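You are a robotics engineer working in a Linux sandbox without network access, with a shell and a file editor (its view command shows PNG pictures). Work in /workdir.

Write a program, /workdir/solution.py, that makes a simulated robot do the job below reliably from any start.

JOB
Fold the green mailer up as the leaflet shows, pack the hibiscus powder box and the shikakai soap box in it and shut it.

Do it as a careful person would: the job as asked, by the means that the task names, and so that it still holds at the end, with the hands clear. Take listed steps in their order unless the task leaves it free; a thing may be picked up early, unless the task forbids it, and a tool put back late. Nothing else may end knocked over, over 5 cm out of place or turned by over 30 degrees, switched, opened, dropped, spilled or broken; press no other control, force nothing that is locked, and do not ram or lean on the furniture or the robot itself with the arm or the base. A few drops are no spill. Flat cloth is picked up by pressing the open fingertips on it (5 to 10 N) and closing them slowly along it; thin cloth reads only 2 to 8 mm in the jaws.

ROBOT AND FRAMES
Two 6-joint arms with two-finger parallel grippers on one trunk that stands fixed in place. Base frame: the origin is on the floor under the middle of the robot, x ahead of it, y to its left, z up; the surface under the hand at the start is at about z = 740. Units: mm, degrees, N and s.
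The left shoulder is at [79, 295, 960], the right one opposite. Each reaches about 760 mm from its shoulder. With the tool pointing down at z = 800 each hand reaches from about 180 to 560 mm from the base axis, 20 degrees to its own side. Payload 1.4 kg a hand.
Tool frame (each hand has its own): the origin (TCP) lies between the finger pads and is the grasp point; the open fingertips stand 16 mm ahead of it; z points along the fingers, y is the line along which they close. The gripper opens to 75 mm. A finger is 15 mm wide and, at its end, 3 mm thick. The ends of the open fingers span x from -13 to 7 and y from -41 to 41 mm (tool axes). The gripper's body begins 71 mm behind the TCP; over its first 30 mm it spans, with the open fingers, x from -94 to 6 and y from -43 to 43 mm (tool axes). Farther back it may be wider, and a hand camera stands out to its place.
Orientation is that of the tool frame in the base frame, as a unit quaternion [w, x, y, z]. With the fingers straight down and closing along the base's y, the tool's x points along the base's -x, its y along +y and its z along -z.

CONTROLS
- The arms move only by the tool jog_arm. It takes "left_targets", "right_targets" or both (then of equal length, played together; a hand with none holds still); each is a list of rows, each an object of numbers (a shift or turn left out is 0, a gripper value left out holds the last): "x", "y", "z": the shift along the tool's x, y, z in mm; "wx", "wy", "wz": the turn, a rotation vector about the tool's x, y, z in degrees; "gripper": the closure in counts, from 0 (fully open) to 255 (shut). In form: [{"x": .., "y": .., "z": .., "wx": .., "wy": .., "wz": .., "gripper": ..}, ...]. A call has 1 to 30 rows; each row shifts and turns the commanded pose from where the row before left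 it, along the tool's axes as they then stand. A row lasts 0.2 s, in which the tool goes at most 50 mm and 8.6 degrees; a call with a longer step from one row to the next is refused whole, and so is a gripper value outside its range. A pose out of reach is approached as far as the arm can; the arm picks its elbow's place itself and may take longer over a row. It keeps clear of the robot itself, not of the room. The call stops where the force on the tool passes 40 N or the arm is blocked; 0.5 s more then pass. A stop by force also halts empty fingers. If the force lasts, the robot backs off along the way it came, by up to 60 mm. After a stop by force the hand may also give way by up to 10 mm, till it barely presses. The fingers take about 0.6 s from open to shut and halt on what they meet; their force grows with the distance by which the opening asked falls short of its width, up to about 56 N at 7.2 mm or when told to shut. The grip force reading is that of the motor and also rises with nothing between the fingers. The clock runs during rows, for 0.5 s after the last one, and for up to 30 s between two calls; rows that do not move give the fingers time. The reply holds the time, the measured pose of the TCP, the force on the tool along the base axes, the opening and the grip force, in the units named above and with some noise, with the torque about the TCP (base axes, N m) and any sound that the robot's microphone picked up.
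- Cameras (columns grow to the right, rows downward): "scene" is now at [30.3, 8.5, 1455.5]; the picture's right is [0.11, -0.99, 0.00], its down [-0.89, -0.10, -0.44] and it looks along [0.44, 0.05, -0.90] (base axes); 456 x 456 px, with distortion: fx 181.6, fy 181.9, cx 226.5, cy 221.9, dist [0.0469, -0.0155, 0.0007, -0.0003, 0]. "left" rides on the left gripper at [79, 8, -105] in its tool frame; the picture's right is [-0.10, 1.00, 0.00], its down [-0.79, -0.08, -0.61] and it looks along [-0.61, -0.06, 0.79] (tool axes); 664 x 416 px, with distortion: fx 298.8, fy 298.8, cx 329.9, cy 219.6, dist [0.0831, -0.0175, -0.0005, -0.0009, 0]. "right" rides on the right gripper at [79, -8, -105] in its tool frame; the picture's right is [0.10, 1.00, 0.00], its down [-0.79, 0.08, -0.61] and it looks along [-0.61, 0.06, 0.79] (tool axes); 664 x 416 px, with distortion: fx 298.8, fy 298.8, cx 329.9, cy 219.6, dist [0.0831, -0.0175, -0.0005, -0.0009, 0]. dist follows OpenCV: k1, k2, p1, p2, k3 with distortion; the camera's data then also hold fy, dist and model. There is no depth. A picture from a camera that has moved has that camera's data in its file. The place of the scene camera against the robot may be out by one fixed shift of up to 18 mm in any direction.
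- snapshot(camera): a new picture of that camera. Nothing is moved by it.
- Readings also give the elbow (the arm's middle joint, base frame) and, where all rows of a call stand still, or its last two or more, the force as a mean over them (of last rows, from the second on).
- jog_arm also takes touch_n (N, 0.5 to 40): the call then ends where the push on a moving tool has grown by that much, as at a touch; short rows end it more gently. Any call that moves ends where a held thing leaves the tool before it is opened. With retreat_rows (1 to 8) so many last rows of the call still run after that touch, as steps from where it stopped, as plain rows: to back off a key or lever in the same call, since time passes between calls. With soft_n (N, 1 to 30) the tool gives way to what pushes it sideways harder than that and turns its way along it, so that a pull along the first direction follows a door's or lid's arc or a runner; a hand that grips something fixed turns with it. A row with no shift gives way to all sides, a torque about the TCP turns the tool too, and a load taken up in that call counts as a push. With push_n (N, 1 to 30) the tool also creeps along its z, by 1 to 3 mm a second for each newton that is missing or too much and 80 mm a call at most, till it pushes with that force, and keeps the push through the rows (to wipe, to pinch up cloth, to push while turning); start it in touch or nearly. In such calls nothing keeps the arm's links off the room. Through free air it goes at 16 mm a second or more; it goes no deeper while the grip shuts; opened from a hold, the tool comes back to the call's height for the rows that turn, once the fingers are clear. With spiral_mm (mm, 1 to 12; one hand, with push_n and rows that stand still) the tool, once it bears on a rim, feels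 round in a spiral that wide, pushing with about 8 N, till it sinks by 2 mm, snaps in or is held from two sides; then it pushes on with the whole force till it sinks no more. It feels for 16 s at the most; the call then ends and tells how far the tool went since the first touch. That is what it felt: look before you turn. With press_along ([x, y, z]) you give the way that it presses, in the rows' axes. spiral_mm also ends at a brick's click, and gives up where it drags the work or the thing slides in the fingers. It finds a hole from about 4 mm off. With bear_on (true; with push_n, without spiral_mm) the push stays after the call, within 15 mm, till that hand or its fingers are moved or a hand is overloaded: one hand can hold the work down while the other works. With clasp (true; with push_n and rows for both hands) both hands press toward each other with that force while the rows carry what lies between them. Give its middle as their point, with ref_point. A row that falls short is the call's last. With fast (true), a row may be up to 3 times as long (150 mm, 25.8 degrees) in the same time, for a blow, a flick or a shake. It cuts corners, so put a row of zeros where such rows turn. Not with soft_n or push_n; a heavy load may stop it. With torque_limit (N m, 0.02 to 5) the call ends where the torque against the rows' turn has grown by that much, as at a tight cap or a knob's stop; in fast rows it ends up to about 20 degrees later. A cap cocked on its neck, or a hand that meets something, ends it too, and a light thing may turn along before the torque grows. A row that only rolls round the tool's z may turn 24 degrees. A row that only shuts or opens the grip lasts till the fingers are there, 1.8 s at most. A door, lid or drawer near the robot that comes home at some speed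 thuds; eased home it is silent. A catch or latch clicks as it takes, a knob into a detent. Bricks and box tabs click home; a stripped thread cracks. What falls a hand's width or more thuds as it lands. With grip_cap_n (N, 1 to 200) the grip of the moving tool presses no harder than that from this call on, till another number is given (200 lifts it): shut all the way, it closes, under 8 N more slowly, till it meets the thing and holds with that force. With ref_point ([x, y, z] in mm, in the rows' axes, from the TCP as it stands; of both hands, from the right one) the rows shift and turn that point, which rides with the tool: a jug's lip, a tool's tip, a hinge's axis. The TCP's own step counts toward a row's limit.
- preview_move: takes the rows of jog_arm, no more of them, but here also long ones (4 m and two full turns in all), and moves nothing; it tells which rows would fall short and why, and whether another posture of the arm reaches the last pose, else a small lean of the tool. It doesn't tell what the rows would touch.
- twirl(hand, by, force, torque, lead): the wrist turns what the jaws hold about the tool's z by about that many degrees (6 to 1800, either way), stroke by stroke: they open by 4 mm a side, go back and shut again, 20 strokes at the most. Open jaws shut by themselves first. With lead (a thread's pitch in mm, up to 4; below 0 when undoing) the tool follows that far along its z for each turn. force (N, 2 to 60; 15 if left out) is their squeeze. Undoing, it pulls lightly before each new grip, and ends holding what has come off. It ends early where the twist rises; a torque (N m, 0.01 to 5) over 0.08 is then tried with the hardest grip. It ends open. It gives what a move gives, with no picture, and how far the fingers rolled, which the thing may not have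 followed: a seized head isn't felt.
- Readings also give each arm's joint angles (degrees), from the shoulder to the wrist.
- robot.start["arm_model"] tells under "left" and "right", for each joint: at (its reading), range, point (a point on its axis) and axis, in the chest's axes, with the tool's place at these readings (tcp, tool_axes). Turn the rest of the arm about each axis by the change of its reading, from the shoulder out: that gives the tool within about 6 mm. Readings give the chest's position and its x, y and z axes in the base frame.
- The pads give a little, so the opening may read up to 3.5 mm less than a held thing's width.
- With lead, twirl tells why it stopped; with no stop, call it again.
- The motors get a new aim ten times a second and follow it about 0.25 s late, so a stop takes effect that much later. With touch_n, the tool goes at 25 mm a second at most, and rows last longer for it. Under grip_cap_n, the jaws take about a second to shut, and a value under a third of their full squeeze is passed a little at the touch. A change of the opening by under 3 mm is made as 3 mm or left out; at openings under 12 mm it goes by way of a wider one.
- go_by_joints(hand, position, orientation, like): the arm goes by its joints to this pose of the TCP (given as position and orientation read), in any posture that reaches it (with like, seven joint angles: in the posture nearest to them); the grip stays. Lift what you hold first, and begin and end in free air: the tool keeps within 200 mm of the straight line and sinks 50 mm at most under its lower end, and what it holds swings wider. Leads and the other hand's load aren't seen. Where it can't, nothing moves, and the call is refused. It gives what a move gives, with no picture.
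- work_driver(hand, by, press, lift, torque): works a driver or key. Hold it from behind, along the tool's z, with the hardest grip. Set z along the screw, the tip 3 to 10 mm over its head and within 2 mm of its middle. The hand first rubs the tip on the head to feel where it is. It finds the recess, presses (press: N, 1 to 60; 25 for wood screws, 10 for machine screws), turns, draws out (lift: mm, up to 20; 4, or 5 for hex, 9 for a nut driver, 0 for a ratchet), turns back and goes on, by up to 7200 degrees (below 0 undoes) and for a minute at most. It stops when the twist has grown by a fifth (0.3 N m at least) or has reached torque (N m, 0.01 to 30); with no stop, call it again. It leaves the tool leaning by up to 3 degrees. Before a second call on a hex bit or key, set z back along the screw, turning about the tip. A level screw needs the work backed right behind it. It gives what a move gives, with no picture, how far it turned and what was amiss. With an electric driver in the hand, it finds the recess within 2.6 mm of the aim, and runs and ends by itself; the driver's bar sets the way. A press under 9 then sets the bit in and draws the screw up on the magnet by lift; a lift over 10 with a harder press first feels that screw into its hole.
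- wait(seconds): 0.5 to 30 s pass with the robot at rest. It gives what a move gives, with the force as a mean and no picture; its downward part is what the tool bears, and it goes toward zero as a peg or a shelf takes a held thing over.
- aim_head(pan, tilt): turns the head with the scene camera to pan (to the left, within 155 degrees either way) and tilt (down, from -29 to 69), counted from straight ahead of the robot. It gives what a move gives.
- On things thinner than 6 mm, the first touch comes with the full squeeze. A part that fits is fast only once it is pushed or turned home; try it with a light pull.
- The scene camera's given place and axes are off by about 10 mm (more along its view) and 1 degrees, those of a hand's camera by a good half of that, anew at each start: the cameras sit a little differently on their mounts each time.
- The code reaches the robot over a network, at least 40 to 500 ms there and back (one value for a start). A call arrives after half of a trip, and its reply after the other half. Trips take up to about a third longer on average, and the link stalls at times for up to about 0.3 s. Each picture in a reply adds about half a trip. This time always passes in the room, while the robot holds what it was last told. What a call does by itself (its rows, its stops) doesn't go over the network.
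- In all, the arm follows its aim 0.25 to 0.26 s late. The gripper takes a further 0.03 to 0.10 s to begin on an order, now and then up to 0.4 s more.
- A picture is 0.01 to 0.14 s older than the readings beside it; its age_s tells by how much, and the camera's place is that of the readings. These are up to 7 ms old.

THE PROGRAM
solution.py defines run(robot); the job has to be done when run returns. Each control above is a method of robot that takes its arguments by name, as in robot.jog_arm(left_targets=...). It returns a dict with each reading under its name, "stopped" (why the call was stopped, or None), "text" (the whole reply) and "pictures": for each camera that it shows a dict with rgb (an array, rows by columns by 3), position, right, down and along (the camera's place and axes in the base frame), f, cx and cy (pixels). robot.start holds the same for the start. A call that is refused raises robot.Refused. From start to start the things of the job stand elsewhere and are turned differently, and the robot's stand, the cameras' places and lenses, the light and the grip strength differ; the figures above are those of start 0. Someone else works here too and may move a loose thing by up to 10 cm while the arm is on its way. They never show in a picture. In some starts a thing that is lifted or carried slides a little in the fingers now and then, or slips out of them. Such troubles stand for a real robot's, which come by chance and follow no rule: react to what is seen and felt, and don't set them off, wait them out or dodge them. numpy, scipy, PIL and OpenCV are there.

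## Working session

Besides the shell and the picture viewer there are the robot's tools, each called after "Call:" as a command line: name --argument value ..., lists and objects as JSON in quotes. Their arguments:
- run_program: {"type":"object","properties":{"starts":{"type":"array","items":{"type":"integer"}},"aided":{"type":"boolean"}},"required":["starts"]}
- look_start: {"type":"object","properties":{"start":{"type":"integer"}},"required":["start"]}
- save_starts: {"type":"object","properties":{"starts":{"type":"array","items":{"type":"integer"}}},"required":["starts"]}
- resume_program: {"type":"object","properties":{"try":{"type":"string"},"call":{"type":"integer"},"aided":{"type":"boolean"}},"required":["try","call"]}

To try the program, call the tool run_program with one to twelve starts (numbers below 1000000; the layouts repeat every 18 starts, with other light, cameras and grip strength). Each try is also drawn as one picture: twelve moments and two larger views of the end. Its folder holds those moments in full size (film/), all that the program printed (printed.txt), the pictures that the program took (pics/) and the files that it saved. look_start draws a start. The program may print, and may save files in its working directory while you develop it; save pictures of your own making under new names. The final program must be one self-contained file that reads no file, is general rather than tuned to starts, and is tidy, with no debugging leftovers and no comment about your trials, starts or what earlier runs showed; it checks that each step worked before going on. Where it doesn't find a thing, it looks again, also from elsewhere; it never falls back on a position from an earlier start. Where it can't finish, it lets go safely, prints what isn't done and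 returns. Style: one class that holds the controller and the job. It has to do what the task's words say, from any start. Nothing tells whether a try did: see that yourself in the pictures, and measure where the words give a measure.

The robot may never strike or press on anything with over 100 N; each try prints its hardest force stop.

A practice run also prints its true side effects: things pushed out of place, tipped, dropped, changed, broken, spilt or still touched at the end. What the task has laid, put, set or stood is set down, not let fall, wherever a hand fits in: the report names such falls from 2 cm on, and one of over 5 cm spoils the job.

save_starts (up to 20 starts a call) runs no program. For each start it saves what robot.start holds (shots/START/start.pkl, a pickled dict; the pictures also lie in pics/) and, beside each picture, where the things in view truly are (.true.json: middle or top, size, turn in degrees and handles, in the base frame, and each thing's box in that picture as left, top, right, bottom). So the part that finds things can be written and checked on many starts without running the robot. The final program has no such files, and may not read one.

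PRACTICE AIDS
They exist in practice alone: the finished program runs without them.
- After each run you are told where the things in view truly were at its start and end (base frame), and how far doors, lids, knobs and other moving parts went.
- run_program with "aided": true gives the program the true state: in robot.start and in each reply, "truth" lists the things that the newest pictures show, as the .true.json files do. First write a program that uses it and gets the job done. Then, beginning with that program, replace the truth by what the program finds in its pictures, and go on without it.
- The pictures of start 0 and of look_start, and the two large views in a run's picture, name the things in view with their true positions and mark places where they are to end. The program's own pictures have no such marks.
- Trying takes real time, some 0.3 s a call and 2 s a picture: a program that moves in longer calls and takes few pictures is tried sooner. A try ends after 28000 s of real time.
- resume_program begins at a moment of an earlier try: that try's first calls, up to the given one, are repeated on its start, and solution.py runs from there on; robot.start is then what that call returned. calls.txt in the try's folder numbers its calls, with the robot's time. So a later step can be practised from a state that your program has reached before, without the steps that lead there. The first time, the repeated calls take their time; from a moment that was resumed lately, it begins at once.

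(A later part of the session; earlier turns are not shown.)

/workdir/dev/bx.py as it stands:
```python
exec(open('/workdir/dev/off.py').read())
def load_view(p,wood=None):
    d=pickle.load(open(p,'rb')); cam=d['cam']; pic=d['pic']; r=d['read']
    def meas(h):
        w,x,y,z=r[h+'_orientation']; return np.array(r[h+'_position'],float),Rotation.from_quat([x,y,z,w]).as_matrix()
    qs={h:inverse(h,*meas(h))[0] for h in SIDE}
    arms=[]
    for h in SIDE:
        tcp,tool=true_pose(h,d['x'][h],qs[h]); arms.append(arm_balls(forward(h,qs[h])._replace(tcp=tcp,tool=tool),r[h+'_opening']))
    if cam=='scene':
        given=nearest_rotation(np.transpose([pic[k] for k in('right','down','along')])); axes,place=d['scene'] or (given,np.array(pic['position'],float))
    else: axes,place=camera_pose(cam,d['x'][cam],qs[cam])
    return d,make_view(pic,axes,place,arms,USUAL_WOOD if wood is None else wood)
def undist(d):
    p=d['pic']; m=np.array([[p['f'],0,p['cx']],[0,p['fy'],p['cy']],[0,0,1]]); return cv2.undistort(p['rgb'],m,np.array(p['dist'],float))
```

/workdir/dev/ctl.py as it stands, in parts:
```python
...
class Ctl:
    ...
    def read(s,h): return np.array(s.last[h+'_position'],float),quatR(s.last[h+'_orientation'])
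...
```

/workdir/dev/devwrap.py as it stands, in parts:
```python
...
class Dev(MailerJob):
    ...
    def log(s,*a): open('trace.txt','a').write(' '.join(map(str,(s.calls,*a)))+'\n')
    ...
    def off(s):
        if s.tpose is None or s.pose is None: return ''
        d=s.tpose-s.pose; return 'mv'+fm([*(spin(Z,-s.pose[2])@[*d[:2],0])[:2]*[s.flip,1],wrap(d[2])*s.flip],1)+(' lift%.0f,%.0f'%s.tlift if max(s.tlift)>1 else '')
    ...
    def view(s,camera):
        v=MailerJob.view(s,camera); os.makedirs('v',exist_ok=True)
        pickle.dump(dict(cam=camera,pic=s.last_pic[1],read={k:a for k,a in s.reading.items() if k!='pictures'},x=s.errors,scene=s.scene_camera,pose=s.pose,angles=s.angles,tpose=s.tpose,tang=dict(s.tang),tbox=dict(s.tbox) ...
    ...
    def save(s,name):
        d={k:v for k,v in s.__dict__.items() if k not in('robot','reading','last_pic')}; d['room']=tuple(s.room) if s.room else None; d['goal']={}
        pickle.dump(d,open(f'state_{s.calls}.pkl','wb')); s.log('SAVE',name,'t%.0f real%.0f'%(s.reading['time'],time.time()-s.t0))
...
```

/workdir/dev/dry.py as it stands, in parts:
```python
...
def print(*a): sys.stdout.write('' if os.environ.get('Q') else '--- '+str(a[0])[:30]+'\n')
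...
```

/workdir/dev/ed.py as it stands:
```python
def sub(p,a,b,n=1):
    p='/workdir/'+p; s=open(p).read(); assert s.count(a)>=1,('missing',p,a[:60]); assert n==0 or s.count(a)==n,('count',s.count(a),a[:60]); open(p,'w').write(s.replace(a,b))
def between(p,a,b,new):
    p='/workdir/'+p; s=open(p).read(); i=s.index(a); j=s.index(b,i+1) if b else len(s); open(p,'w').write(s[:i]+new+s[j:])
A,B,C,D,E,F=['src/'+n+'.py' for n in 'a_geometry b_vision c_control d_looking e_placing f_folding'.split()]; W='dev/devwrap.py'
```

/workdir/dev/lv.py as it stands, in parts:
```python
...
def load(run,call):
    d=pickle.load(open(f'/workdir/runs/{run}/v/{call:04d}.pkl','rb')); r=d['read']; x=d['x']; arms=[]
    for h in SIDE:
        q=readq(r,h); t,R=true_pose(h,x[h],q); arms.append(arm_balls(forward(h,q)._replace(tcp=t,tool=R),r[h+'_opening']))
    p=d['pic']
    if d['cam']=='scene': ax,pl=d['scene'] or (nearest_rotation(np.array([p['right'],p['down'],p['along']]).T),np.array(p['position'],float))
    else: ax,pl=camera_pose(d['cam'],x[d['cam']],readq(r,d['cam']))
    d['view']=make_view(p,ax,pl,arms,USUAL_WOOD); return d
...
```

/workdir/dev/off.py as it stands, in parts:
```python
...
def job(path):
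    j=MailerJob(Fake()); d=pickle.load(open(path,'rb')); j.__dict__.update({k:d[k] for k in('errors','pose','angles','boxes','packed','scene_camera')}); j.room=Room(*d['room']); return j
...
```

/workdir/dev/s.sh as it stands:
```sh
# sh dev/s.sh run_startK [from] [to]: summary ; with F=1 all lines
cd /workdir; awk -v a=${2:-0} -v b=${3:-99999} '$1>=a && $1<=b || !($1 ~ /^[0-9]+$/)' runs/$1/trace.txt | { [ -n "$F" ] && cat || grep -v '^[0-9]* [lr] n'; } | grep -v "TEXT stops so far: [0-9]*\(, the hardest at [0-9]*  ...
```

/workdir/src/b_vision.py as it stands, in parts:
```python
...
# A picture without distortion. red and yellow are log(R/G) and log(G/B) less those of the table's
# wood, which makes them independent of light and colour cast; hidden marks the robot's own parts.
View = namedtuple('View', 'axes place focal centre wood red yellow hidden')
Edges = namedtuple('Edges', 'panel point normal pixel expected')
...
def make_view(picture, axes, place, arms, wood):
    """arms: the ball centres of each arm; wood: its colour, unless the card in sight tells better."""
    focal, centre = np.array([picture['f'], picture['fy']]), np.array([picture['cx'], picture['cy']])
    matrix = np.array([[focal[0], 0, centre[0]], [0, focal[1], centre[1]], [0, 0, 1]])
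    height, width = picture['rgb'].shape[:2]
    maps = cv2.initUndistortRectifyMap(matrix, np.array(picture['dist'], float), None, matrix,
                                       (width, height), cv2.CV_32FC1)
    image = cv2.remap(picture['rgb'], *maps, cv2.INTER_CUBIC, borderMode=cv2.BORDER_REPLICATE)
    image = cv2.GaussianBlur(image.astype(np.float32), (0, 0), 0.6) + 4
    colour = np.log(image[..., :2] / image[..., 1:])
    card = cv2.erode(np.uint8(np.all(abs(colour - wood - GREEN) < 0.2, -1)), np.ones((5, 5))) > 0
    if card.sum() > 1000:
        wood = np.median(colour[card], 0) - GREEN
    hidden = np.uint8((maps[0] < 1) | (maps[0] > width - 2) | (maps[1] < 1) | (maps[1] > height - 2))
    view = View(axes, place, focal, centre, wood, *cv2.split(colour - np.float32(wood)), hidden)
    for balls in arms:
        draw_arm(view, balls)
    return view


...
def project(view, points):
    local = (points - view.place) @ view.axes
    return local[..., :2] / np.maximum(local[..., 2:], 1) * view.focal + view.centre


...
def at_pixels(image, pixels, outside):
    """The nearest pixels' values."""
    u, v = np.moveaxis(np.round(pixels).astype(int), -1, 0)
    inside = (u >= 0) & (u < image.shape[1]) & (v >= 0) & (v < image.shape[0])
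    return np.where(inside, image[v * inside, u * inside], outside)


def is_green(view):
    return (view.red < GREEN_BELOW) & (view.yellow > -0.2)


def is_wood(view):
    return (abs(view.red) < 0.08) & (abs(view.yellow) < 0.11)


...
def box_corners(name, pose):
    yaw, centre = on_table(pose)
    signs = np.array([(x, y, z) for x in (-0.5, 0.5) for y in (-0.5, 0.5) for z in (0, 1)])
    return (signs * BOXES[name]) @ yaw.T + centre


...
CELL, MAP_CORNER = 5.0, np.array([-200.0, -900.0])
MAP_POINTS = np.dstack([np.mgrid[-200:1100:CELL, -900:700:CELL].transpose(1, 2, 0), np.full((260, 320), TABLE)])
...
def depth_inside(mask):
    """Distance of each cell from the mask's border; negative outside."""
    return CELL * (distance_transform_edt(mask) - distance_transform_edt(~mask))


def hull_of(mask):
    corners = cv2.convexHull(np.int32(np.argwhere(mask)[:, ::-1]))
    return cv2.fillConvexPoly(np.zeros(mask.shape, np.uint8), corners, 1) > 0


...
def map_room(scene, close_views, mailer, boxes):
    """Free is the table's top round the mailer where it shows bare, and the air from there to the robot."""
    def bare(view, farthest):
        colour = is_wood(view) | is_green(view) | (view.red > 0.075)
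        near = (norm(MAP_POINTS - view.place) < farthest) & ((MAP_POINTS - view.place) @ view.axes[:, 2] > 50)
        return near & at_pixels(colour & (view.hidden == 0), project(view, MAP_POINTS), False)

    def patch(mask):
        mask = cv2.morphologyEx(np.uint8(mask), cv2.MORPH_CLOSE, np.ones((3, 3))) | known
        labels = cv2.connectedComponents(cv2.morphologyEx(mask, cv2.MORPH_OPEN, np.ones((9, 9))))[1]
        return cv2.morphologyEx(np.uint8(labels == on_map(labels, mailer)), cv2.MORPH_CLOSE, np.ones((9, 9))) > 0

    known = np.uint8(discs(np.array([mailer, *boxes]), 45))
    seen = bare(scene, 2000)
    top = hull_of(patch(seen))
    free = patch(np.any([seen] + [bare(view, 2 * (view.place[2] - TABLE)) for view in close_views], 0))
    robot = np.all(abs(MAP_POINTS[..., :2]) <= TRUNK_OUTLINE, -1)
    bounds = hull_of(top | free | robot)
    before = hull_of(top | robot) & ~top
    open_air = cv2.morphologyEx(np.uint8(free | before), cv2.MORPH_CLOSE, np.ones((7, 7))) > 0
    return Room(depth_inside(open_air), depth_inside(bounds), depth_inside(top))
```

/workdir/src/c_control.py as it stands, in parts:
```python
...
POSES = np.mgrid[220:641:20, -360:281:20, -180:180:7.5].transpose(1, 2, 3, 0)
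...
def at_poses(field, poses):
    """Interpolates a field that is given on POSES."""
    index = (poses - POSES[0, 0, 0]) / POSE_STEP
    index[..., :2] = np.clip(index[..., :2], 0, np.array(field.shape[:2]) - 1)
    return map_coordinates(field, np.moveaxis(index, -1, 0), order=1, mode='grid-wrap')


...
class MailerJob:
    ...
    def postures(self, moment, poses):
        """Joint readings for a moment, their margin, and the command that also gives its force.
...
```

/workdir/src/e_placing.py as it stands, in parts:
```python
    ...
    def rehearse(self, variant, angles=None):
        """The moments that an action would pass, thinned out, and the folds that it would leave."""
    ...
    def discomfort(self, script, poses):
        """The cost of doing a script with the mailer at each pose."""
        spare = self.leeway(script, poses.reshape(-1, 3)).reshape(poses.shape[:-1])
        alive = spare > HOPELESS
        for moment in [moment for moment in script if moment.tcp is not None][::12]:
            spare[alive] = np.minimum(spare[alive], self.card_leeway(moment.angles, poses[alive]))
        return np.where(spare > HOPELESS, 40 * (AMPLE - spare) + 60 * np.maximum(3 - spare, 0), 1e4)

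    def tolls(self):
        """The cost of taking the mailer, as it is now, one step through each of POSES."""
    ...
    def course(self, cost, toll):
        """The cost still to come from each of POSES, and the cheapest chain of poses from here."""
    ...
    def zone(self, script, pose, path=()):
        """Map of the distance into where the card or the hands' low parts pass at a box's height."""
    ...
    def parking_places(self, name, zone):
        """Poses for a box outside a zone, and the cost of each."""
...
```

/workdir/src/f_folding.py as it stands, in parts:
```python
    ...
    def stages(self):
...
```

```bash
cd /workdir; F=1 W=150 sh dev/s.sh 086_start31 815 872 | grep -v "fly"; F=1 W=150 sh dev/s.sh 086_start19 800 872 | grep -v fly; sed -n 84,92p runs/086_start19/calls.txt | cut -c1-300
```

```text
815 r n4 g57,59,210 e0,2,2 F-1,0,1 op35.9/0 mv3.3,-2.6,-0.7   
816 r n4 g57,59,210 e0,1,0 F1,-1,-0 op1.9/53 mv3.3,-2.6,-0.7   
817 r n21 g57,24,183 e3,5,-1 F-1,-1,4 op1.9/54 mv3.3,-2.6,-0.7 tuck=78  
819 r n13 g91,12,226 e-1,4,-2 F-3,1,-1 op35.9/0 mv3.3,-2.6,-0.7 tuck=44  
823 LOOK 0.77 9s 463,-4,-105 mv4.7,-4.0,-0.4 f=89 b=89 tuck=43 oR=89 tR=82/80 iR=98 beR=90 feR=90 wR=90/92 oL=89 tL=82 iL=98 beL=90 feL=90 wL=92
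823 > squeeze_flap tuck
824 r n19 g20,53,256 e-1,-1,5 F0,-0,1 op40.0/0 mv4.7,-4.0,-0.4   
825 r n1 g20,52,227 e-0,-1,-4 F-3,4,1 op40.0/0 mv4.7,-4.0,-0.4   
826 r n1 g20,52,227 e-1,-1,-1 F0,-1,-2 op40.0/0 mv4.7,-4.0,-0.4   
827 r n1 g20,52,227 e-1,0,1 F-0,-1,-1 op40.0/0 mv4.7,-4.0,-0.4   
828 r n1 g20,52,227 e-0,0,1 F-0,1,-1 op40.0/0 mv4.7,-4.0,-0.4   
829 r n18 g20,44,180 e7,-9,-2 F-1,3,5 op54.0/0 mv4.7,-4.0,-0.4 b=91 lid=12 tuck=70  
830 r n7 g20,42,154 e6,-11,5 F2,-2,3 op39.4/0 mv4.7,-4.0,-0.4 lid=4 tuck=113  
831 r n4 g20,45,146 e4,-10,3 F0,0,4 op32.7/0 mv4.7,-4.0,-0.4 tuck=131  
832 r n2 g20,45,146 e4,-11,1 F2,-1,4 op32.7/1 mv4.7,-4.0,-0.4   
833 l n12 g-42,-57,114 e1,-3,-7 F-0,2,-2 op30.2/0 mv4.7,-4.0,-0.4 tuck=132  
835 r n2 g20,37,145 e3,-10,-6 F-2,4,3 op32.9/1 mv4.7,-4.0,-0.4 lid=9 tuck=139  
836 r n3 g20,26,141 e3,-6,-6 F-2,3,3 op32.9/2 mv4.7,-4.0,-0.4 lid=13 tuck=140  
837 r n3 g20,17,137 e4,-5,-5 F-2,3,1 op33.2/2 mv5.0,-5.0,-0.4 lid=18  
838 r n3 g20,7,131 e4,-5,-6 F-0,2,4 op33.2/2 mv5.0,-5.0,-0.4 lid=26  
839 r n3 g20,-1,124 e4,-4,-6 F-3,4,1 op33.2/3 mv5.2,-6.0,-0.4 lid=34  
840 TEXT stopped in row 3 (right hand): the held thing left the tool; the commanded pose is now the measured one
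840 SETBACK stopped in row 3 (right hand): the held thing left the tool; the commanded pose is now the measured one
840 r n3 g20,-8,116 e4,-2,-0 F-1,0,-1 op33.2/3 mv4.8,-8.2,0.6 lid=38 tuck=143  stopped in row 3 (right hand): the held thing left the tool; the comman
840 > recover
855 LOOK 0.85 18s 428,-64,-107 mv2.4,-2.4,-0.2 f=91 b=91 lid=16 tuck=85 oR=91 tR=82/80 iR=98 beR=90 feR=90 wR=93 oL=88 tL=82 iL=98 beL=90 feL=90 wL=92
855 PREP lid is not shu 428,-64,-107 -1 left leeway 12 0s
855 SAVE prepared t1910 real1281
856 > hold_front
857 r n19 g-42,-54,110 e-3,1,1 F-1,-2,1 op32.1/0 mv30.5,-0.8,3.2 lid=18  
858 SETBACK the mailer was moved
858 > recover
867 LOOK 0.71 7s 441,-31,-110 mv-3.7,-2.5,0.0 f=90 b=90 lid=19 tuck=84 oR=92/90 tR=82/80 iR=98 beR=90 feR=90 wR=95/92 oL=88 tL=82 iL=98 beL=90 feL=90 
867 PREP lid is not shu 441,-31,-110 -1 left leeway 14 0s
867 SAVE prepared t1940 real1297
868 > hold_front
870 r n17 g-42,-57,110 e-2,2,2 F0,1,0 op32.1/0 mv30.1,-3.1,5.0   
871 SETBACK the mailer was moved
871 > recover
800 l n3 g20,-0,124 e3,-3,-4 F-2,1,4 op32.9/2 mv4.3,-7.9,-1.0 lid=32  
801 l n3 g20,-8,116 e4,-4,-3 F-1,1,3 op32.9/2 mv5.8,-9.6,-0.0 lid=39  
802 l n3 g20,-14,108 e4,-3,-3 F-0,0,4 op32.9/3 mv5.8,-9.6,-0.0 lid=47  
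803 l n3 g20,-19,98 e4,-3,-3 F1,-1,5 op32.9/1 mv5.8,-9.6,-0.0 lid=55  
804 l n3 g20,-22,88 e4,-2,-3 F1,-1,2 op32.9/2 mv4.8,-9.8,-0.0 lid=63  
805 r n16 g-45,13,150 e-3,-2,-2 F-1,-1,-1 op0.0/38 mv4.8,-9.8,-0.0   
806 r n2 g-45,-6,108 e-3,-1,-5 F1,4,0 op0.0/38 mv4.8,-9.8,-0.0   
807 r n1 g-45,-6,108 e0,-1,-3 F-1,0,-2 op0.0/38 mv4.8,-9.8,-0.0   
808 r n1 g-45,-6,108 e-0,0,-0 F1,-0,-1 op0.0/38 mv4.8,-9.8,-0.0   
809 TEXT stopped in row 6 (left hand): the held thing left the tool; the commanded pose is now the measured one
809 SETBACK stopped in row 6 (left hand): the held thing left the tool; the commanded pose is now the measured one
809 r n8 g-45,-12,95 e-1,5,6 F1,-1,1 op0.0/38 mv4.5,-8.8,-0.0   stopped in row 6 (left hand): the held thing left the tool; the commanded pose is now 
809 > recover
819 LOOK 0.66 7s 418,24,-79 mv-0.2,-7.0,-0.6 f=90 b=92 lid=35 tuck=127/85 oR=88 tR=82/79 iR=98/100 beR=90 feR=90 wR=93 oL=4/90 tL=15/81 iL=25/98 beL=8
819 COURSE 418,24,-79 -> 440,20,-60 cost 0 togo 18
819 > carry
819 > drag
819 PREP lid is not shu 418,24,-79 -1 left leeway 2 14s
819 SAVE prepared t1983 real1303
820 > hold_front
822 r n23 g-42,-56,110 e-1,-1,4 F-0,-0,1 op31.8/0 mv10.4,6.3,-2.6 lid=45 tuck=95  
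824 r n2 g-42,-56,76 e-1,-2,4 F-0,-1,2 op31.8/0 mv10.4,6.3,-3.6 lid=56 tuck=106  
825 r n1 g-42,-56,76 e1,-1,-1 F-1,-1,1 op31.8/0 mv10.2,7.3,-3.6 lid=54 tuck=108  
826 r n1 g-42,-56,76 e-1,-0,-1 F0,-3,-0 op31.8/0 mv10.2,7.3,-3.6   
827 r n1 g-42,-56,76 e0,-0,-1 F-0,-2,2 op31.8/0 mv10.2,7.3,-3.6   
828 r n5 g-42,-56,36 e12,19,21 F-0,1,5 op31.8/0 mv24.1,24.4,-5.6 lid=45  
829 r n4 g-42,-57,36 e9,18,12 F-0,1,4 op2.6/54 mv20.6,16.5,-1.6 lift2,1 lid=42 tuck=110  
830 r n13 g-42,-57,48 e5,12,-3 F1,1,12 op2.6/54 mv18.2,13.0,-0.6   
838 LOOK 0.68 26s 432,41,-79 mv4.4,-5.2,-1.0 f=88 b=91 lid=42 tuck=112 oR=88 tR=82/79 iR=98/100 beR=90 feR=90 wR=93 oL=90 tL=15/81 iL=76/98 beL=89 feL
838 > squeeze_flap tuck
839 l n17 g20,-69,173 e-1,0,2 F-0,-1,0 op54.8/0 mv3.5,-5.4,-1.0   
840 l n1 g20,-49,152 e-1,0,3 F-3,-0,2 op54.8/0 mv3.5,-5.4,-1.0   
841 l n1 g20,-49,152 e0,-0,-0 F-0,0,0 op54.8/0 mv3.5,-5.4,-1.0   
842 l n8 g20,-35,137 e2,-1,-4 F1,-2,0 op54.8/0 mv3.5,-5.4,-1.0   
843 l n11 g20,-18,118 e9,-2,-10 F2,-4,2 op38.9/0 mv3.5,-5.4,-1.0 f=87 lid=50 tuck=124  
844 l n4 g20,-11,115 e8,-4,-9 F1,-2,2 op33.3/1 mv3.5,-5.4,-1.0 tuck=134  
845 l n4 g20,-11,115 e7,-6,-12 F0,-1,0 op33.7/2 mv3.5,-5.4,-1.0 lid=53  
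846 r n13 g-42,-57,126 e1,1,-5 F-0,0,-1 op29.6/0 mv10.0,3.0,-7.0 f=89  
848 l n2 g20,-16,107 e8,-5,-15 F1,3,4 op31.8/3 mv10.0,3.0,-7.0 lid=60  
849 l n1 g20,-18,104 e8,-5,-15 F1,1,2 op31.8/2 mv9.2,1.8,-7.0 lid=63 tuck=133  
850 l n1 g20,-19,101 e8,-5,-15 F2,2,0 op31.8/2 mv9.4,0.8,-7.0 lid=65  
851 l n1 g20,-21,98 e7,-4,-15 F2,0,1 op31.8/2 mv9.2,1.8,-7.0 lid=67  
852 l n1 g20,-22,95 e7,-4,-15 F1,-1,4 op31.8/3 mv9.2,1.8,-7.0 lid=69  
853 l n1 g20,-23,92 e7,-3,-15 F-1,1,4 op31.8/3 mv9.2,1.8,-7.0 lid=72  
854 l n1 g20,-24,89 e7,-3,-13 F1,-1,4 op31.4/0 mv9.2,1.8,-7.0   
855 l n1 g20,-25,85 e6,-1,-8 F2,-1,5 op31.4/0 mv8.0,2.6,-7.0   
856 l n1 g20,-26,82 e6,1,-3 F2,-2,5 op31.4/0 mv7.8,3.6,-7.0 lid=70  
857 r n16 g-45,13,150 e-2,-2,0 F-1,-1,-0 op0.0/41 mv6.8,3.4,-7.0   
858 r n2 g-45,-6,108 e-0,-1,-4 F0,0,-0 op0.0/42 mv6.8,3.4,-7.0   
859 r n1 g-45,-6,108 e-0,-1,-3 F-0,1,-1 op0.0/42 mv6.8,3.4,-7.0   
860 r n1 g-45,-6,108 e0,0,1 F-0,0,-1 op0.0/42 mv6.8,3.4,-7.0   
861 r n1 g-45,-6,108 e0,0,1 F-1,1,-1 op0.0/42 mv6.8,3.4,-7.0   
862 r n8 g-45,-12,95 e-2,3,3 F1,1,3 op0.0/41 mv6.8,3.4,-7.0   
863 l n21 g55,-33,113 e-0,-4,-5 F1,-1,-0 op41.4/0 mv8.4,5.7,-2.0 tuck=104  
864 r n23 g-45,-18,62 e-4,-2,2 F-1,-1,12 op0.0/42 mv5.7,4.2,0.0 lid=91 tuck=88  
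867 r n45 g-45,-17,79 e-1,1,-0 F2,3,-1 op0.0/42 mv5.7,4.2,0.0   
868 r n2 g-45,-6,137 e0,-1,-0 F0,-1,-2 op0.0/42 mv5.7,4.2,0.0   
872 LOOK 0.77 6s 442,45,-79 mv2.7,-6.1,-0.3 f=89 b=92 lid=89 tuck=89 oR=91 tR=82/79 iR=98/100 beR=90 feR=90 wR=93 oL=91 tL=82 iL=98 beL=89 feL=90 wL=9
872 > recover
84 154.3 s jog_arm
85 160.6 s jog_arm
86 162.8 s jog_arm
87 164.5 s jog_arm
88 195.2 s wait
89 197.9 s jog_arm
90 201.2 s jog_arm
91 204.0 s jog_arm
92 204.9 s go_by_joints
```

```bash
cd /workdir; sed -n '/^def forward/,/^def gravity_torques/p' src/a_geometry.py | head -90; grep -n "^LIMITS\|^STIFFNESS" src/a_geometry.py; cat > /tmp/t.py <<'EOF'
exec(open('/workdir/dev/off.py').read())
j=job('/workdir/runs/086_start19/state_72.pkl'); j.pose=np.array([447,-85,-140.])
v=j.stages()[0].variants; v=[x for x in v if x.flip==-1 and x.worker=='right'][0]
sc=j.rehearse(v)[0]
for m in sc[:14]:
    if m.tcp is not None: q,mg,c=j.postures(m,j.pose); print(m.place,q,c,mg)
EOF
python3 /tmp/t.py; F=1 W=150 sh dev/s.sh 086_start19 76 93
```

```text
def forward(hand, q):
    """The arm at joint angles q (any leading dimensions)."""
    side, q = SIDE[hand], np.asarray(q, float)
    yawed = spin(Z, -side * q[..., 0])
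    upper = yawed @ spin(Y, q[..., 1])
    forearm = upper @ spin(Y, q[..., 2] - 90)
    wrist = forearm @ spin(Y, q[..., 3] - 90)
    rolled = wrist @ spin(X, side * (q[..., 4] - 90))
    flange = rolled @ spin(Z, side * q[..., 5])
    shoulder = ARM_BASE[hand] + 20 * yawed[..., 0]
    elbow = shoulder + UPPER_ARM * upper[..., 2]
    knuckle = elbow + forearm @ FOREARM
    centre = knuckle - WRIST_DROP * wrist[..., 2]
    pivots = np.stack([ARM_BASE[hand] + 0 * elbow, shoulder, elbow, knuckle, centre, centre], -2)
    axes = np.stack([-side * yawed[..., 2]] + [yawed[..., 1]] * 3
                    + [side * wrist[..., 0], side * rolled[..., 2]], -2)
    return Chain(centre + flange @ FLANGE_TO_TCP, flange @ DOWN, pivots, axes, forearm, wrist)


def inverse(hand, tcp, tool):
    """Joint angles for tool poses, and how far they stay from the joints' and the reach's limits."""
    side, flange = SIDE[hand], tool @ DOWN
    centre = tcp - flange @ FLANGE_TO_TCP - ARM_BASE[hand]
    yaw = np.arctan2(centre[..., 1], centre[..., 0])
    m = spin(Z, -np.degrees(yaw)) @ flange
    pitch = np.arctan2(m[..., 0, 2], m[..., 2, 2])
    out = norm(centre[..., :2]) - 20 + WRIST_DROP * np.sin(pitch)
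    up = centre[..., 2] + WRIST_DROP * np.cos(pitch)
    span, fore = np.hypot(out, up), norm(FOREARM)
    bend = np.arccos(np.clip((span**2 - UPPER_ARM**2 - fore**2) / (2 * UPPER_ARM * fore), -1, 1))
    lift = np.arctan2(out, up) - np.arctan2(fore * np.sin(bend), UPPER_ARM + fore * np.cos(bend))
    elbow = bend + np.arctan2(FOREARM[2], FOREARM[0])
    q = np.degrees(np.stack([-side * yaw, lift, elbow, pitch + np.pi - lift - elbow,
                             np.pi / 2 - side * np.arcsin(np.clip(m[..., 1, 2], -1, 1)),
                             side * np.arctan2(m[..., 1, 0], m[..., 1, 1])], -1))
    return q, np.minimum(joint_margin(q), (UPPER_ARM + fore - span) / 2)


def joint_margin(q):
    return np.minimum(q - LIMITS[:, 0], LIMITS[:, 1] - q).min(-1)


def arm_balls(chain, opening):
    """Centres of the balls that stand for the arm; their radii are RADII."""
    finger = FINGER_BALLS[:, :3] + Y * opening / 2
    parts = ((FOREARM_BALLS, chain.forearm, chain.pivots[..., 2, :]),
             (WRIST_BALLS, chain.wrist, chain.pivots[..., 4, :]),
             (np.r_[BODY_BALLS[:, :3], finger, finger * [1, -1, 1]], chain.tool, chain.tcp))
    return np.concatenate([balls[:, :3] @ np.swapaxes(rotation, -1, -2) + origin[..., None, :]
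                           for balls, rotation, origin in parts], -2)


def arm_gap(balls, others):
    """The gap between one arm, short of its gripper, and the bulk of the other."""
    apart = norm(balls[..., :ARM_BALLS, None, :] - others[..., None, :BULKY_BALLS, :])
    return (apart - RADII[:BULKY_BALLS] - RADII[:ARM_BALLS, None]).min((-2, -1))


def joint_torques(chain, point, force, torque=np.zeros(3)):
    """Torques (N m) at the joints from a force at a point and a torque in N mm."""
    moments = np.cross(point[..., None, :] - chain.pivots, force[..., None, :]) + torque[..., None, :]
    return (chain.axes * moments).sum(-1) / 1000


def gravity_torques(hand, q):
93:LIMITS = np.array([[-148, 173], [-88, 118], [2, 175], [-88, 88], [2, 178], [-118, 118]], float)
94:STIFFNESS = np.array([80, 80, 80, 10, 10, 10.0])          # of the joints, N m per radian
[-22.  -56.5  52.7] [42.5 59.7 54.1 65.6 91.1  2.5] [42.5 59.7 54.1 65.6 91.1  2.5] 16.081157079932154
[-22.  -56.5  11.7] [42.5 62.8 57.6 58.9 91.1  2.6] [42.5 62.8 57.6 58.9 91.1  2.6] 18.954937134596264
[-22.  -56.5   2.7] [42.5 63.7 58.1 57.6 91.1  2.6] [42.5 69.6 60.8 53.  89.6  2.7] 19.35469887470478
[-22.  -61.    2.7] [36.8 63.8 57.1 59.2 76.2 -3.2] [36.8 69.1 59.6 55.  77.3 -4.2] 18.542509868652303
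[-22.  -61.    2.7] [32.4 66.7 52.9 63.4 64.5 -8.3] [ 32.4  72.   55.2  58.3  68.9 -10.1] 15.156707889119474
[-22.  -60.4  11.2] [32.3 66.  52.4 64.7 64.5 -8.4] [32.3 66.  52.4 64.7 64.5 -8.4] 14.745588186054732
[-22.  -57.9  48.8] [32.  63.4 48.6 71.1 64.5 -8.8] [32.  63.4 48.6 71.1 64.5 -8.8] 12.068617536455122
[ -22.  -126.5   51.4] [ 67.3  55.   86.1  24.9 156.4  -0.5] [ 67.3  55.   86.1  24.9 156.4  -0.5] 21.621495785627985
[ -22.  -126.5    7.3] [ 67.4  61.6  84.9  19.7 156.4  -0.3] [ 67.4  61.6  84.9  19.7 156.4  -0.3] 21.602960638761033
[-22.  -97.    1.4] [ 64.   59.7  92.5   6.5 155.4  -8.5] [ 63.6  60.   92.7   6.9 155.1  -8.5] 22.55918669220074
[-22.  -96.5  18.5] [ 63.9  56.8  93.4   8.2 155.4  -8.8] [ 63.9  56.8  93.4   8.2 155.4  -8.8] 22.593296915420325
[-22.  -95.9  26. ] [ 63.2  53.9  96.    9.  149.2  -5.1] [ 63.2  55.5  96.7   8.5 141.6  -2.4] 28.827328464240424
[-22.  -91.3  32.2] [ 60.3  47.6 100.1   8.4 139.9  -4. ] [ 60.3  49.3 100.9   8.7 133.1  -1.6] 38.1361211868217
[-22.  -85.7  37.6] [ 56.7  42.2 103.6   7.9 130.1  -3.4] [ 56.7  43.9 104.5   9.  124.3  -1.2] 47.86627179511572
76 LOOK 0.91 6s 447,-85,-140 mv-3.9,-6.5,-0.7 
76 > pry front
77 r n11 g22,-56,53 e1,2,3 F-1,-0,0 op71.8/0 mv-3.9,-6.5,-0.7   
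79 r n2 g22,-56,12 e1,2,3 F2,0,0 op71.8/0 mv-3.9,-6.5,-0.7   
80 r n1 g22,-56,12 e-1,0,1 F1,1,0 op71.8/0 mv-3.9,-6.5,-0.7   
81 r n1 g22,-56,12 e-1,1,-0 F-2,0,2 op71.8/0 mv-3.9,-6.5,-0.7   
82 r n1 g22,-56,12 e1,0,-1 F-2,-1,-2 op71.8/0 mv-3.9,-6.5,-0.7   
83 r n13 g22,-56,3 e1,-1,-3 F2,0,19 op71.8/0 mv-3.9,-6.5,-0.7   
84 r n5 g22,-56,3 e1,-5,-2 F1,-1,18 op59.2/10 mv-4.0,-7.9,-0.7   
85 r n4 g22,-56,3 e1,-5,-2 F1,-2,19 op59.6/9 mv-4.0,-7.9,-0.7   
86 r n7 g22,-61,3 e2,-0,-1 F1,-2,16 op59.2/9 mv-4.0,-7.9,-0.7 f=13  
87 r n5 g22,-61,3 e2,1,-1 F-2,-1,18 op59.2/9 mv-4.0,-7.9,-0.7 f=25  
89 TEXT right hand out of reach, approached as far as the arm can: row 1 (row 1: the arm can't take that pose from this posture; short by 0.0 mm and 3
89 SETBACK a move fell short
89 r n2 g22,-61,3 e-1,-6,6 F2,1,2 op74.7/0 mv-6.3,-2.1,2.3 f=8  
89 > recover
90 r n13 g22,-61,3 e-9,31,5 F4,1,2 op74.7/0 mv-13.8,28.4,2.3   
91 r n10 fly 250,-310,948 e64 mv-14.4,29.1,2.3   
```

```bash
cd /workdir; cat > /tmp/t.py <<'EOF'
exec(open('/workdir/dev/off.py').read())
from PIL import Image
p='/workdir/runs/086_start21/state_182.pkl'; j=job(p); j.later_zones=pickle.load(open(p,'rb'))['later_zones']
st=j.stages()[1]; scripts=[j.rehearse(v)[0] for v in st.variants]; fields=[j.discomfort(s,POSES) for s in scripts]; tc,path=j.course(np.min(fields,0),j.tolls())
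best=np.argmin([at_poses(f,path[-1:])[0] for f in fields]); z=j.zone(scripts[best],path[-1],path); z0=j.zone(scripts[best],path[-1])
print(path, j.boxes)
im=np.zeros(z.shape+(3,),np.uint8); im[j.room.support>0]=(120,90,50); im[j.room.things<0]=(60,60,60); im[z>0]+=np.uint8((0,70,0)); im[z0>0]+=np.uint8((0,0,120))
for n,b in {'hibiscus powder box':np.array([680,100,-20]),'shikakai soap box':np.array([620,220,40])}.items():
    c=(box_corners(n,b)[:,:2]-MAP_CORNER)/CELL; cv2.fillConvexPoly(im,cv2.convexHull(np.int32(c[:,::-1])),(255,0,0))
j.boxes['hibiscus powder box']=np.array([680,100,-20.])
ps,c=j.parking_places('shikakai soap box',z)
for q in ps[::18]: cv2.circle(im,tuple(np.int32((q[:2]-MAP_CORNER)/CELL)[::-1].tolist()),0,(255,255,255))
Image.fromarray(im[::-1,::-1]).resize((960,780),Image.NEAREST).save('/tmp/a.png')
EOF
python3 /tmp/t.py
```

```text
[[414.1 -88.4  -2.8]
 [400.  -80.   -7.5]
 [380.  -80.  -15. ]
 [360.  -80.  -22.5]
 [340.  -80.  -30. ]
 [320.  -60.  -37.5]
 [320.  -60.  -45. ]
 [320.  -60.  -52.5]
 [320.  -60.  -60. ]
 [320.  -60.  -67.5]
 [320.  -60.  -75. ]
 [320.  -60.  -82.5]
 [320.  -60.  -90. ]
 [340.  -40.  -97.5]] {'hibiscus powder box': array([651.5,  54. ,  -1.6]), 'shikakai soap box': array([596.9, 232.1,  38.7])}
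```

View /tmp/a.png

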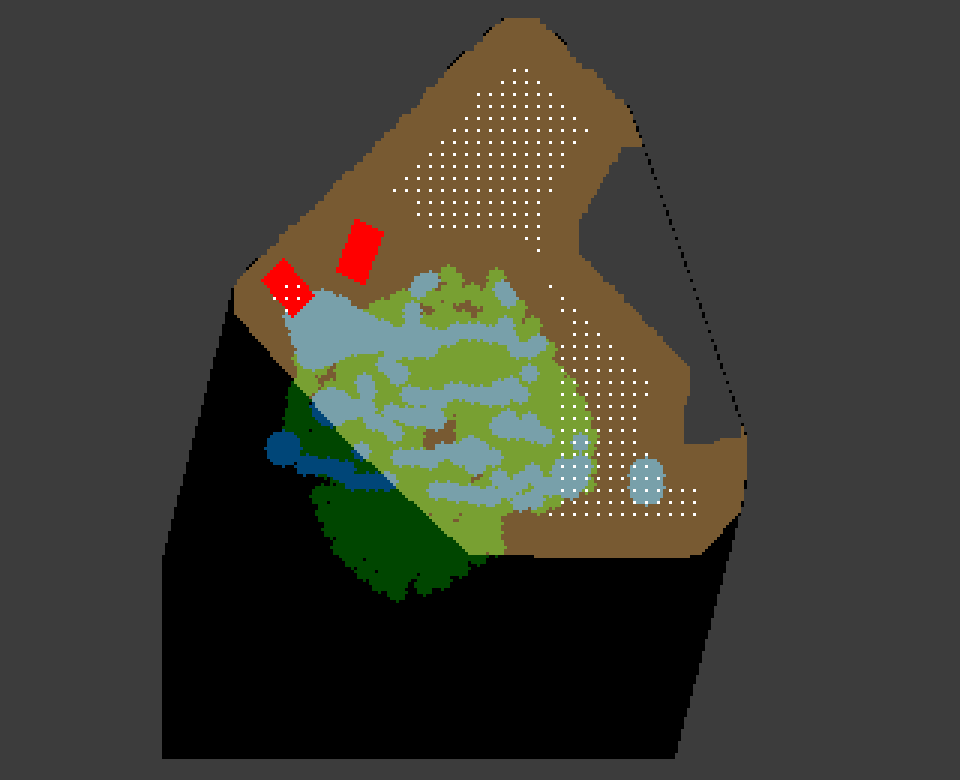

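```bash
cd /workdir; F=1 W=150 sh dev/s.sh 086_start21 756 800 | grep -v fly;  sh dev/s.sh 086_start21 800 870; head -12 src/a_geometry.py
```

```text
756 LOOK 0.93 6s 498,-61,-75 mv-0.8,11.9,-0.1 f=89 b=88 oR=90 tR=82/80 iR=98 beR=90 feR=90 beL=88 feL=92
756 COURSE 498,-61,-75 -> 498,-61,-75 cost 448 togo 284
756 PREP left side is n 498,-61,-75 -1 left leeway 7 20s
756 SAVE prepared t1629 real928
757 > hold_front
758 r n18 g-42,-58,110 e-2,-2,-1 F-0,2,0 op32.0/0 mv0.8,11.9,0.1   
760 r n2 g-42,-58,76 e-1,-0,2 F-0,0,2 op32.0/0 mv0.8,11.9,0.1   
761 r n1 g-42,-58,76 e-1,0,0 F-0,0,0 op32.0/0 mv0.8,11.9,0.1   
762 r n1 g-42,-58,76 e0,-0,-0 F-0,-0,-1 op32.0/0 mv0.8,11.9,0.1   
763 r n5 g-42,-57,36 e-0,0,-0 F-1,0,2 op32.0/0 mv0.8,11.9,0.1   
764 r n4 g-42,-57,36 e1,-0,-0 F-0,-0,2 op2.2/57 mv0.8,11.9,0.1   
765 r n17 g-42,-57,36 e-2,-3,-5 F0,-0,18 op2.2/57 mv0.8,11.9,0.1   
769 LOOK 0.89 12s 499,-62,-75 mv2.2,11.1,0.4 f=89 b=89 oR=89 tR=82/80 iR=98 beR=90 feR=90 beL=89 feL=92
769 > pry innerR
770 l n12 g163,0,53 e1,-5,1 F3,-3,0 op71.5/0 mv2.2,11.1,0.4 wR=2  
771 l n2 g163,0,12 e-0,-0,2 F-0,0,2 op71.5/0 mv2.2,11.1,0.4   
772 l n1 g163,0,12 e-0,0,1 F-1,-0,1 op71.5/0 mv2.2,11.1,0.4   
773 l n1 g163,0,12 e1,-1,-1 F0,0,1 op71.5/0 mv2.2,11.1,0.4   
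774 l n1 g163,0,12 e2,-1,-2 F1,-0,1 op71.5/0 mv2.2,11.1,0.4   
775 l n20 g163,0,3 e3,-6,-3 F-0,-0,21 op71.8/1 mv2.2,11.1,0.4   
776 l n5 g163,0,3 e5,-7,-3 F3,-2,22 op58.9/11 mv2.5,10.1,0.4   
777 l n4 g163,0,3 e5,-7,-3 F3,-1,21 op58.9/10 mv2.5,10.1,0.4   
778 l n7 g168,0,3 e1,-5,-2 F1,-1,16 op58.6/9 mv2.5,10.1,0.4 wR=-1 iR=13  
779 l n3 g168,0,3 e-1,-4,-1 F2,-2,18 op58.3/8 mv2.5,10.1,0.4 iR=23  
780 l n3 g168,0,3 e-2,-3,-1 F2,-1,18 op58.1/6 mv2.5,10.1,0.4 wR=1 iR=30  
782 l n2 g168,0,3 e4,-3,3 F2,-1,19 op74.2/0 mv2.5,10.1,0.4 iR=12  
783 l n5 g162,0,48 e6,0,-7 F1,0,-1 op75.0/0 mv2.5,10.1,0.4   
787 LOOK 0.86 11s 498,-60,-75 mv0.7,10.8,0.1 f=89 b=87 oR=91 tR=82/80 iR=98 beR=90 feR=90 iL=11 beL=88 feL=92 wL=2
787 > crease_side
787 > take_edge innerR
788 l n17 g232,-5,51 e1,-2,-1 F-0,0,1 op30.0/0 mv0.7,10.8,0.1   
789 l n2 g232,-5,7 e1,-1,-0 F-0,1,0 op30.0/0 mv0.7,10.8,0.1   
790 l n1 g232,-5,7 e0,0,0 F-0,-1,-1 op30.0/0 mv0.7,10.8,0.1   
791 l n10 g199,-5,1 e25,-5,-6 F23,-9,12 op29.8/0 mv0.7,10.8,0.1   
792 l n4 g199,-5,17 e25,-5,-20 F13,-5,2 op30.4/2 mv0.7,10.8,0.1   
793 l n6 g199,-5,18 e25,-6,-13 F19,-8,9 op0.0/41 mv0.7,10.8,0.1   
793 SETBACK the card is not in the jaws
793 > recover
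804 LOOK 0.89 5s 497,-60,-75 mv0.3,11.2,0.0 f=89 b=87 oR=90 tR=82/80 iR=98 beR=90 feR=90 iL=10 beL=88 feL=92
804 COURSE 497,-60,-75 -> 420,-140,-90 cost 0 togo 35
804 > carry
817 LOOK 0.86 6s 423,-137,-89 mv-3.1,10.9,0.3 f=89 b=88 oR=89 tR=82/80 iR=98 beR=90 feR=90 iL=9 beL=88 feL=92
817 PREP left side is n 423,-137,-89 -1 left leeway 14 16s
817 SAVE prepared t1763 real1024
818 > hold_front
829 LOOK 0.83 11s 424,-138,-89 mv3.9,13.3,0.1 f=89 b=88 oR=87/90 tR=82/80 iR=98 beR=90 feR=90 iL=9 beL=88 feL=92
829 > crease_side
829 > take_edge innerR
843 LOOK 0.92 10s 425,-139,-89 mv4.6,10.7,-0.2 f=88 b=88 oR=90 tR=82/80 iR=98 beR=90 feR=90 oL=38 iL=11 beL=89 feL=92
843 > roll_side
848 > seat_side
867 LOOK 0.81 5s 428,-139,-89 mv3.9,10.7,-0.3 f=89 b=89 oR=90 tR=82/80 iR=98 beR=90 feR=90 oL=91 tL=82 iL=98 beL=90 feL=90 wL=2
867 SAVE the hibiscus powder box is not packed t1902 real1145
867 PREP hibiscus powde 428,-139,-89 1 right leeway 12 0s
867 SAVE prepared t1902 real1145
870 BOX hibi 676,98,-21 true 684,104,749,-20,0
"""Fold the green mailer as its leaflet shows, pack the two boxes in it and shut it.

Units are mm, degrees, N and s. The mailer's frame has its origin on the table under the middle
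of the base panel, y toward the lid and z up. A pose of the mailer is (x, y, yaw) in the base frame.
"""
from collections import namedtuple
from functools import partial
from itertools import islice, product

import cv2
import numpy as np
from scipy.ndimage import distance_transform_edt, grey_erosion, map_coordinates
```

```bash
cd /workdir; cat > /tmp/t.py <<'EOF'
exec(open('/workdir/dev/bx.py').read())
from PIL import Image
ims=[]
for run in ('086_start21','086_start26','081_start11','086_start19'):
    sp=sorted(glob.glob(f'/workdir/runs/{run}/state_*.pkl'),key=lambda p:int(p.split('_')[-1][:-4]))[0]; j=job(sp); c=int(sp.split('_')[-1][:-4])
    for p in sorted(glob.glob(f'/workdir/runs/{run}/v/*.pkl')):
        if int(p[-8:-4])<=c and pickle.load(open(p,'rb'))['cam']=='scene': last=p
    d,v=load_view(last); v=v._replace(axes=j.scene_camera[0],place=j.scene_camera[1]); im=undist(d)
    px=project(v,MAP_POINTS).astype(np.float32); top=cv2.remap(im,px[...,0],px[...,1],cv2.INTER_LINEAR); top=np.uint8(np.clip(top*1.6,0,255))
    top[abs(j.room.support)<=5]=(255,0,0)
    w=at_pixels(is_wood(v)&(v.hidden==0),project(v,MAP_POINTS),False)&(j.room.support>-10); w=cv2.morphologyEx(np.uint8(w),cv2.MORPH_OPEN,np.ones((3,3)))>0
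    h=depth_inside(hull_of(w)); top[(h>0)&(h<=5)]=(0,255,255)
    ims.append(top[::-1,::-1][:220,40:300])
Image.fromarray(np.vstack([np.hstack(ims[:2]),np.hstack(ims[2:])])).resize((1300,1100),Image.BILINEAR).save('/tmp/a.png')
EOF
python3 /tmp/t.py
```

```text
(no output)
```

View /tmp/a.png

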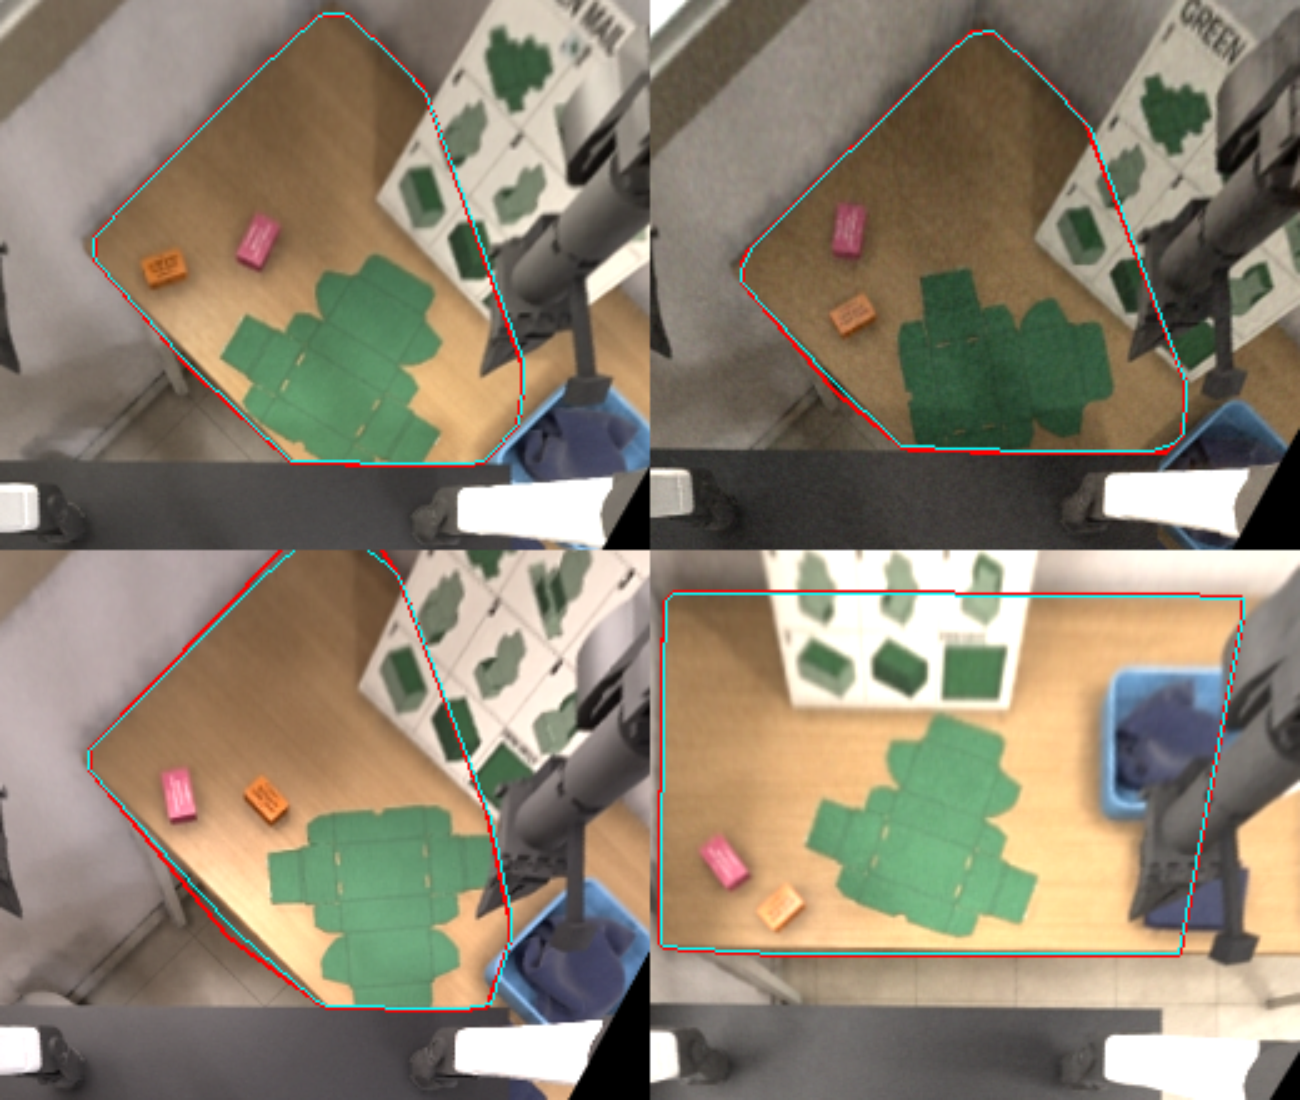

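```bash
cd /workdir; cat > /tmp/e1.py <<'EOF'
exec(open('/workdir/dev/ed.py').read())
sub(B,"""View = namedtuple('View', 'axes place focal centre wood red yellow hidden')""","""View = namedtuple('View', 'axes place focal centre wood red yellow light hidden')""")
sub(B,"""*cv2.split(colour - np.float32(wood)), hidden)""","""*cv2.split(colour - np.float32(wood)), np.log(image.sum(-1)), hidden)""")
sub(B,"""which makes them independent of light and colour cast; hidden marks the robot's own parts.""","""which makes them independent of light (its log) and colour cast; hidden marks the robot's parts.""")
sub(B,"""    top = hull_of(patch(seen))
""","""    top = hull_of(patch(seen & ~at_pixels(rims(scene), project(scene, MAP_POINTS), False), 1))
""")
sub(B,"""    def patch(mask):
        mask = cv2.morphologyEx(np.uint8(mask), cv2.MORPH_CLOSE, np.ones((3, 3))) | known
""","""    def rims(view):
        step = cv2.morphologyEx(cv2.medianBlur(view.light, 3), cv2.MORPH_GRADIENT, np.ones((3, 3))) > 0.14
        return step & (cv2.dilate(np.uint8(is_green(view) | (view.red > 0.2)), np.ones((7, 7))) == 0)

    def patch(mask, mend=3):
        mask = cv2.morphologyEx(np.uint8(mask), cv2.MORPH_CLOSE, np.ones((mend, mend))) | known
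""")
sub(B,"""        colour = is_wood(view) | is_green(view) | (view.red > 0.075)
""","""        colour = is_wood(view) | is_green(view) | (view.red > 0.075)
""")
EOF
python3 /tmp/e1.py; cat > /tmp/t.py <<'EOF'
exec(open('/workdir/dev/bx.py').read())
from PIL import Image
ims=[]
for run in ('086_start21','086_start26','081_start11','086_start19','086_start31','081_start2'):
    sp=sorted(glob.glob(f'/workdir/runs/{run}/state_*.pkl'),key=lambda p:int(p.split('_')[-1][:-4]))[0]; j=job(sp); c=int(sp.split('_')[-1][:-4])
    for p in sorted(glob.glob(f'/workdir/runs/{run}/v/*.pkl')):
        if int(p[-8:-4])<=c and pickle.load(open(p,'rb'))['cam']=='scene': last=p
    d,v=load_view(last); v=v._replace(axes=j.scene_camera[0],place=j.scene_camera[1]); im=undist(d)
    px=project(v,MAP_POINTS).astype(np.float32); top=cv2.remap(im,px[...,0],px[...,1],cv2.INTER_LINEAR); top=np.uint8(np.clip(top*1.6,0,255))
    top[j.room.support==5]=(255,0,0)
    h=map_room(v,[],j.pose,j.boxes.values()).support; top[(h>0)&(h<=5)]=(0,255,255)
    ims.append(top[::-1,::-1][:190,40:300])
Image.fromarray(np.vstack([np.hstack(ims[:3]),np.hstack(ims[3:])])).resize((1700,830),Image.BILINEAR).save('/tmp/a.png')
EOF
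python3 /tmp/t.py
```

```text
(no output)
```

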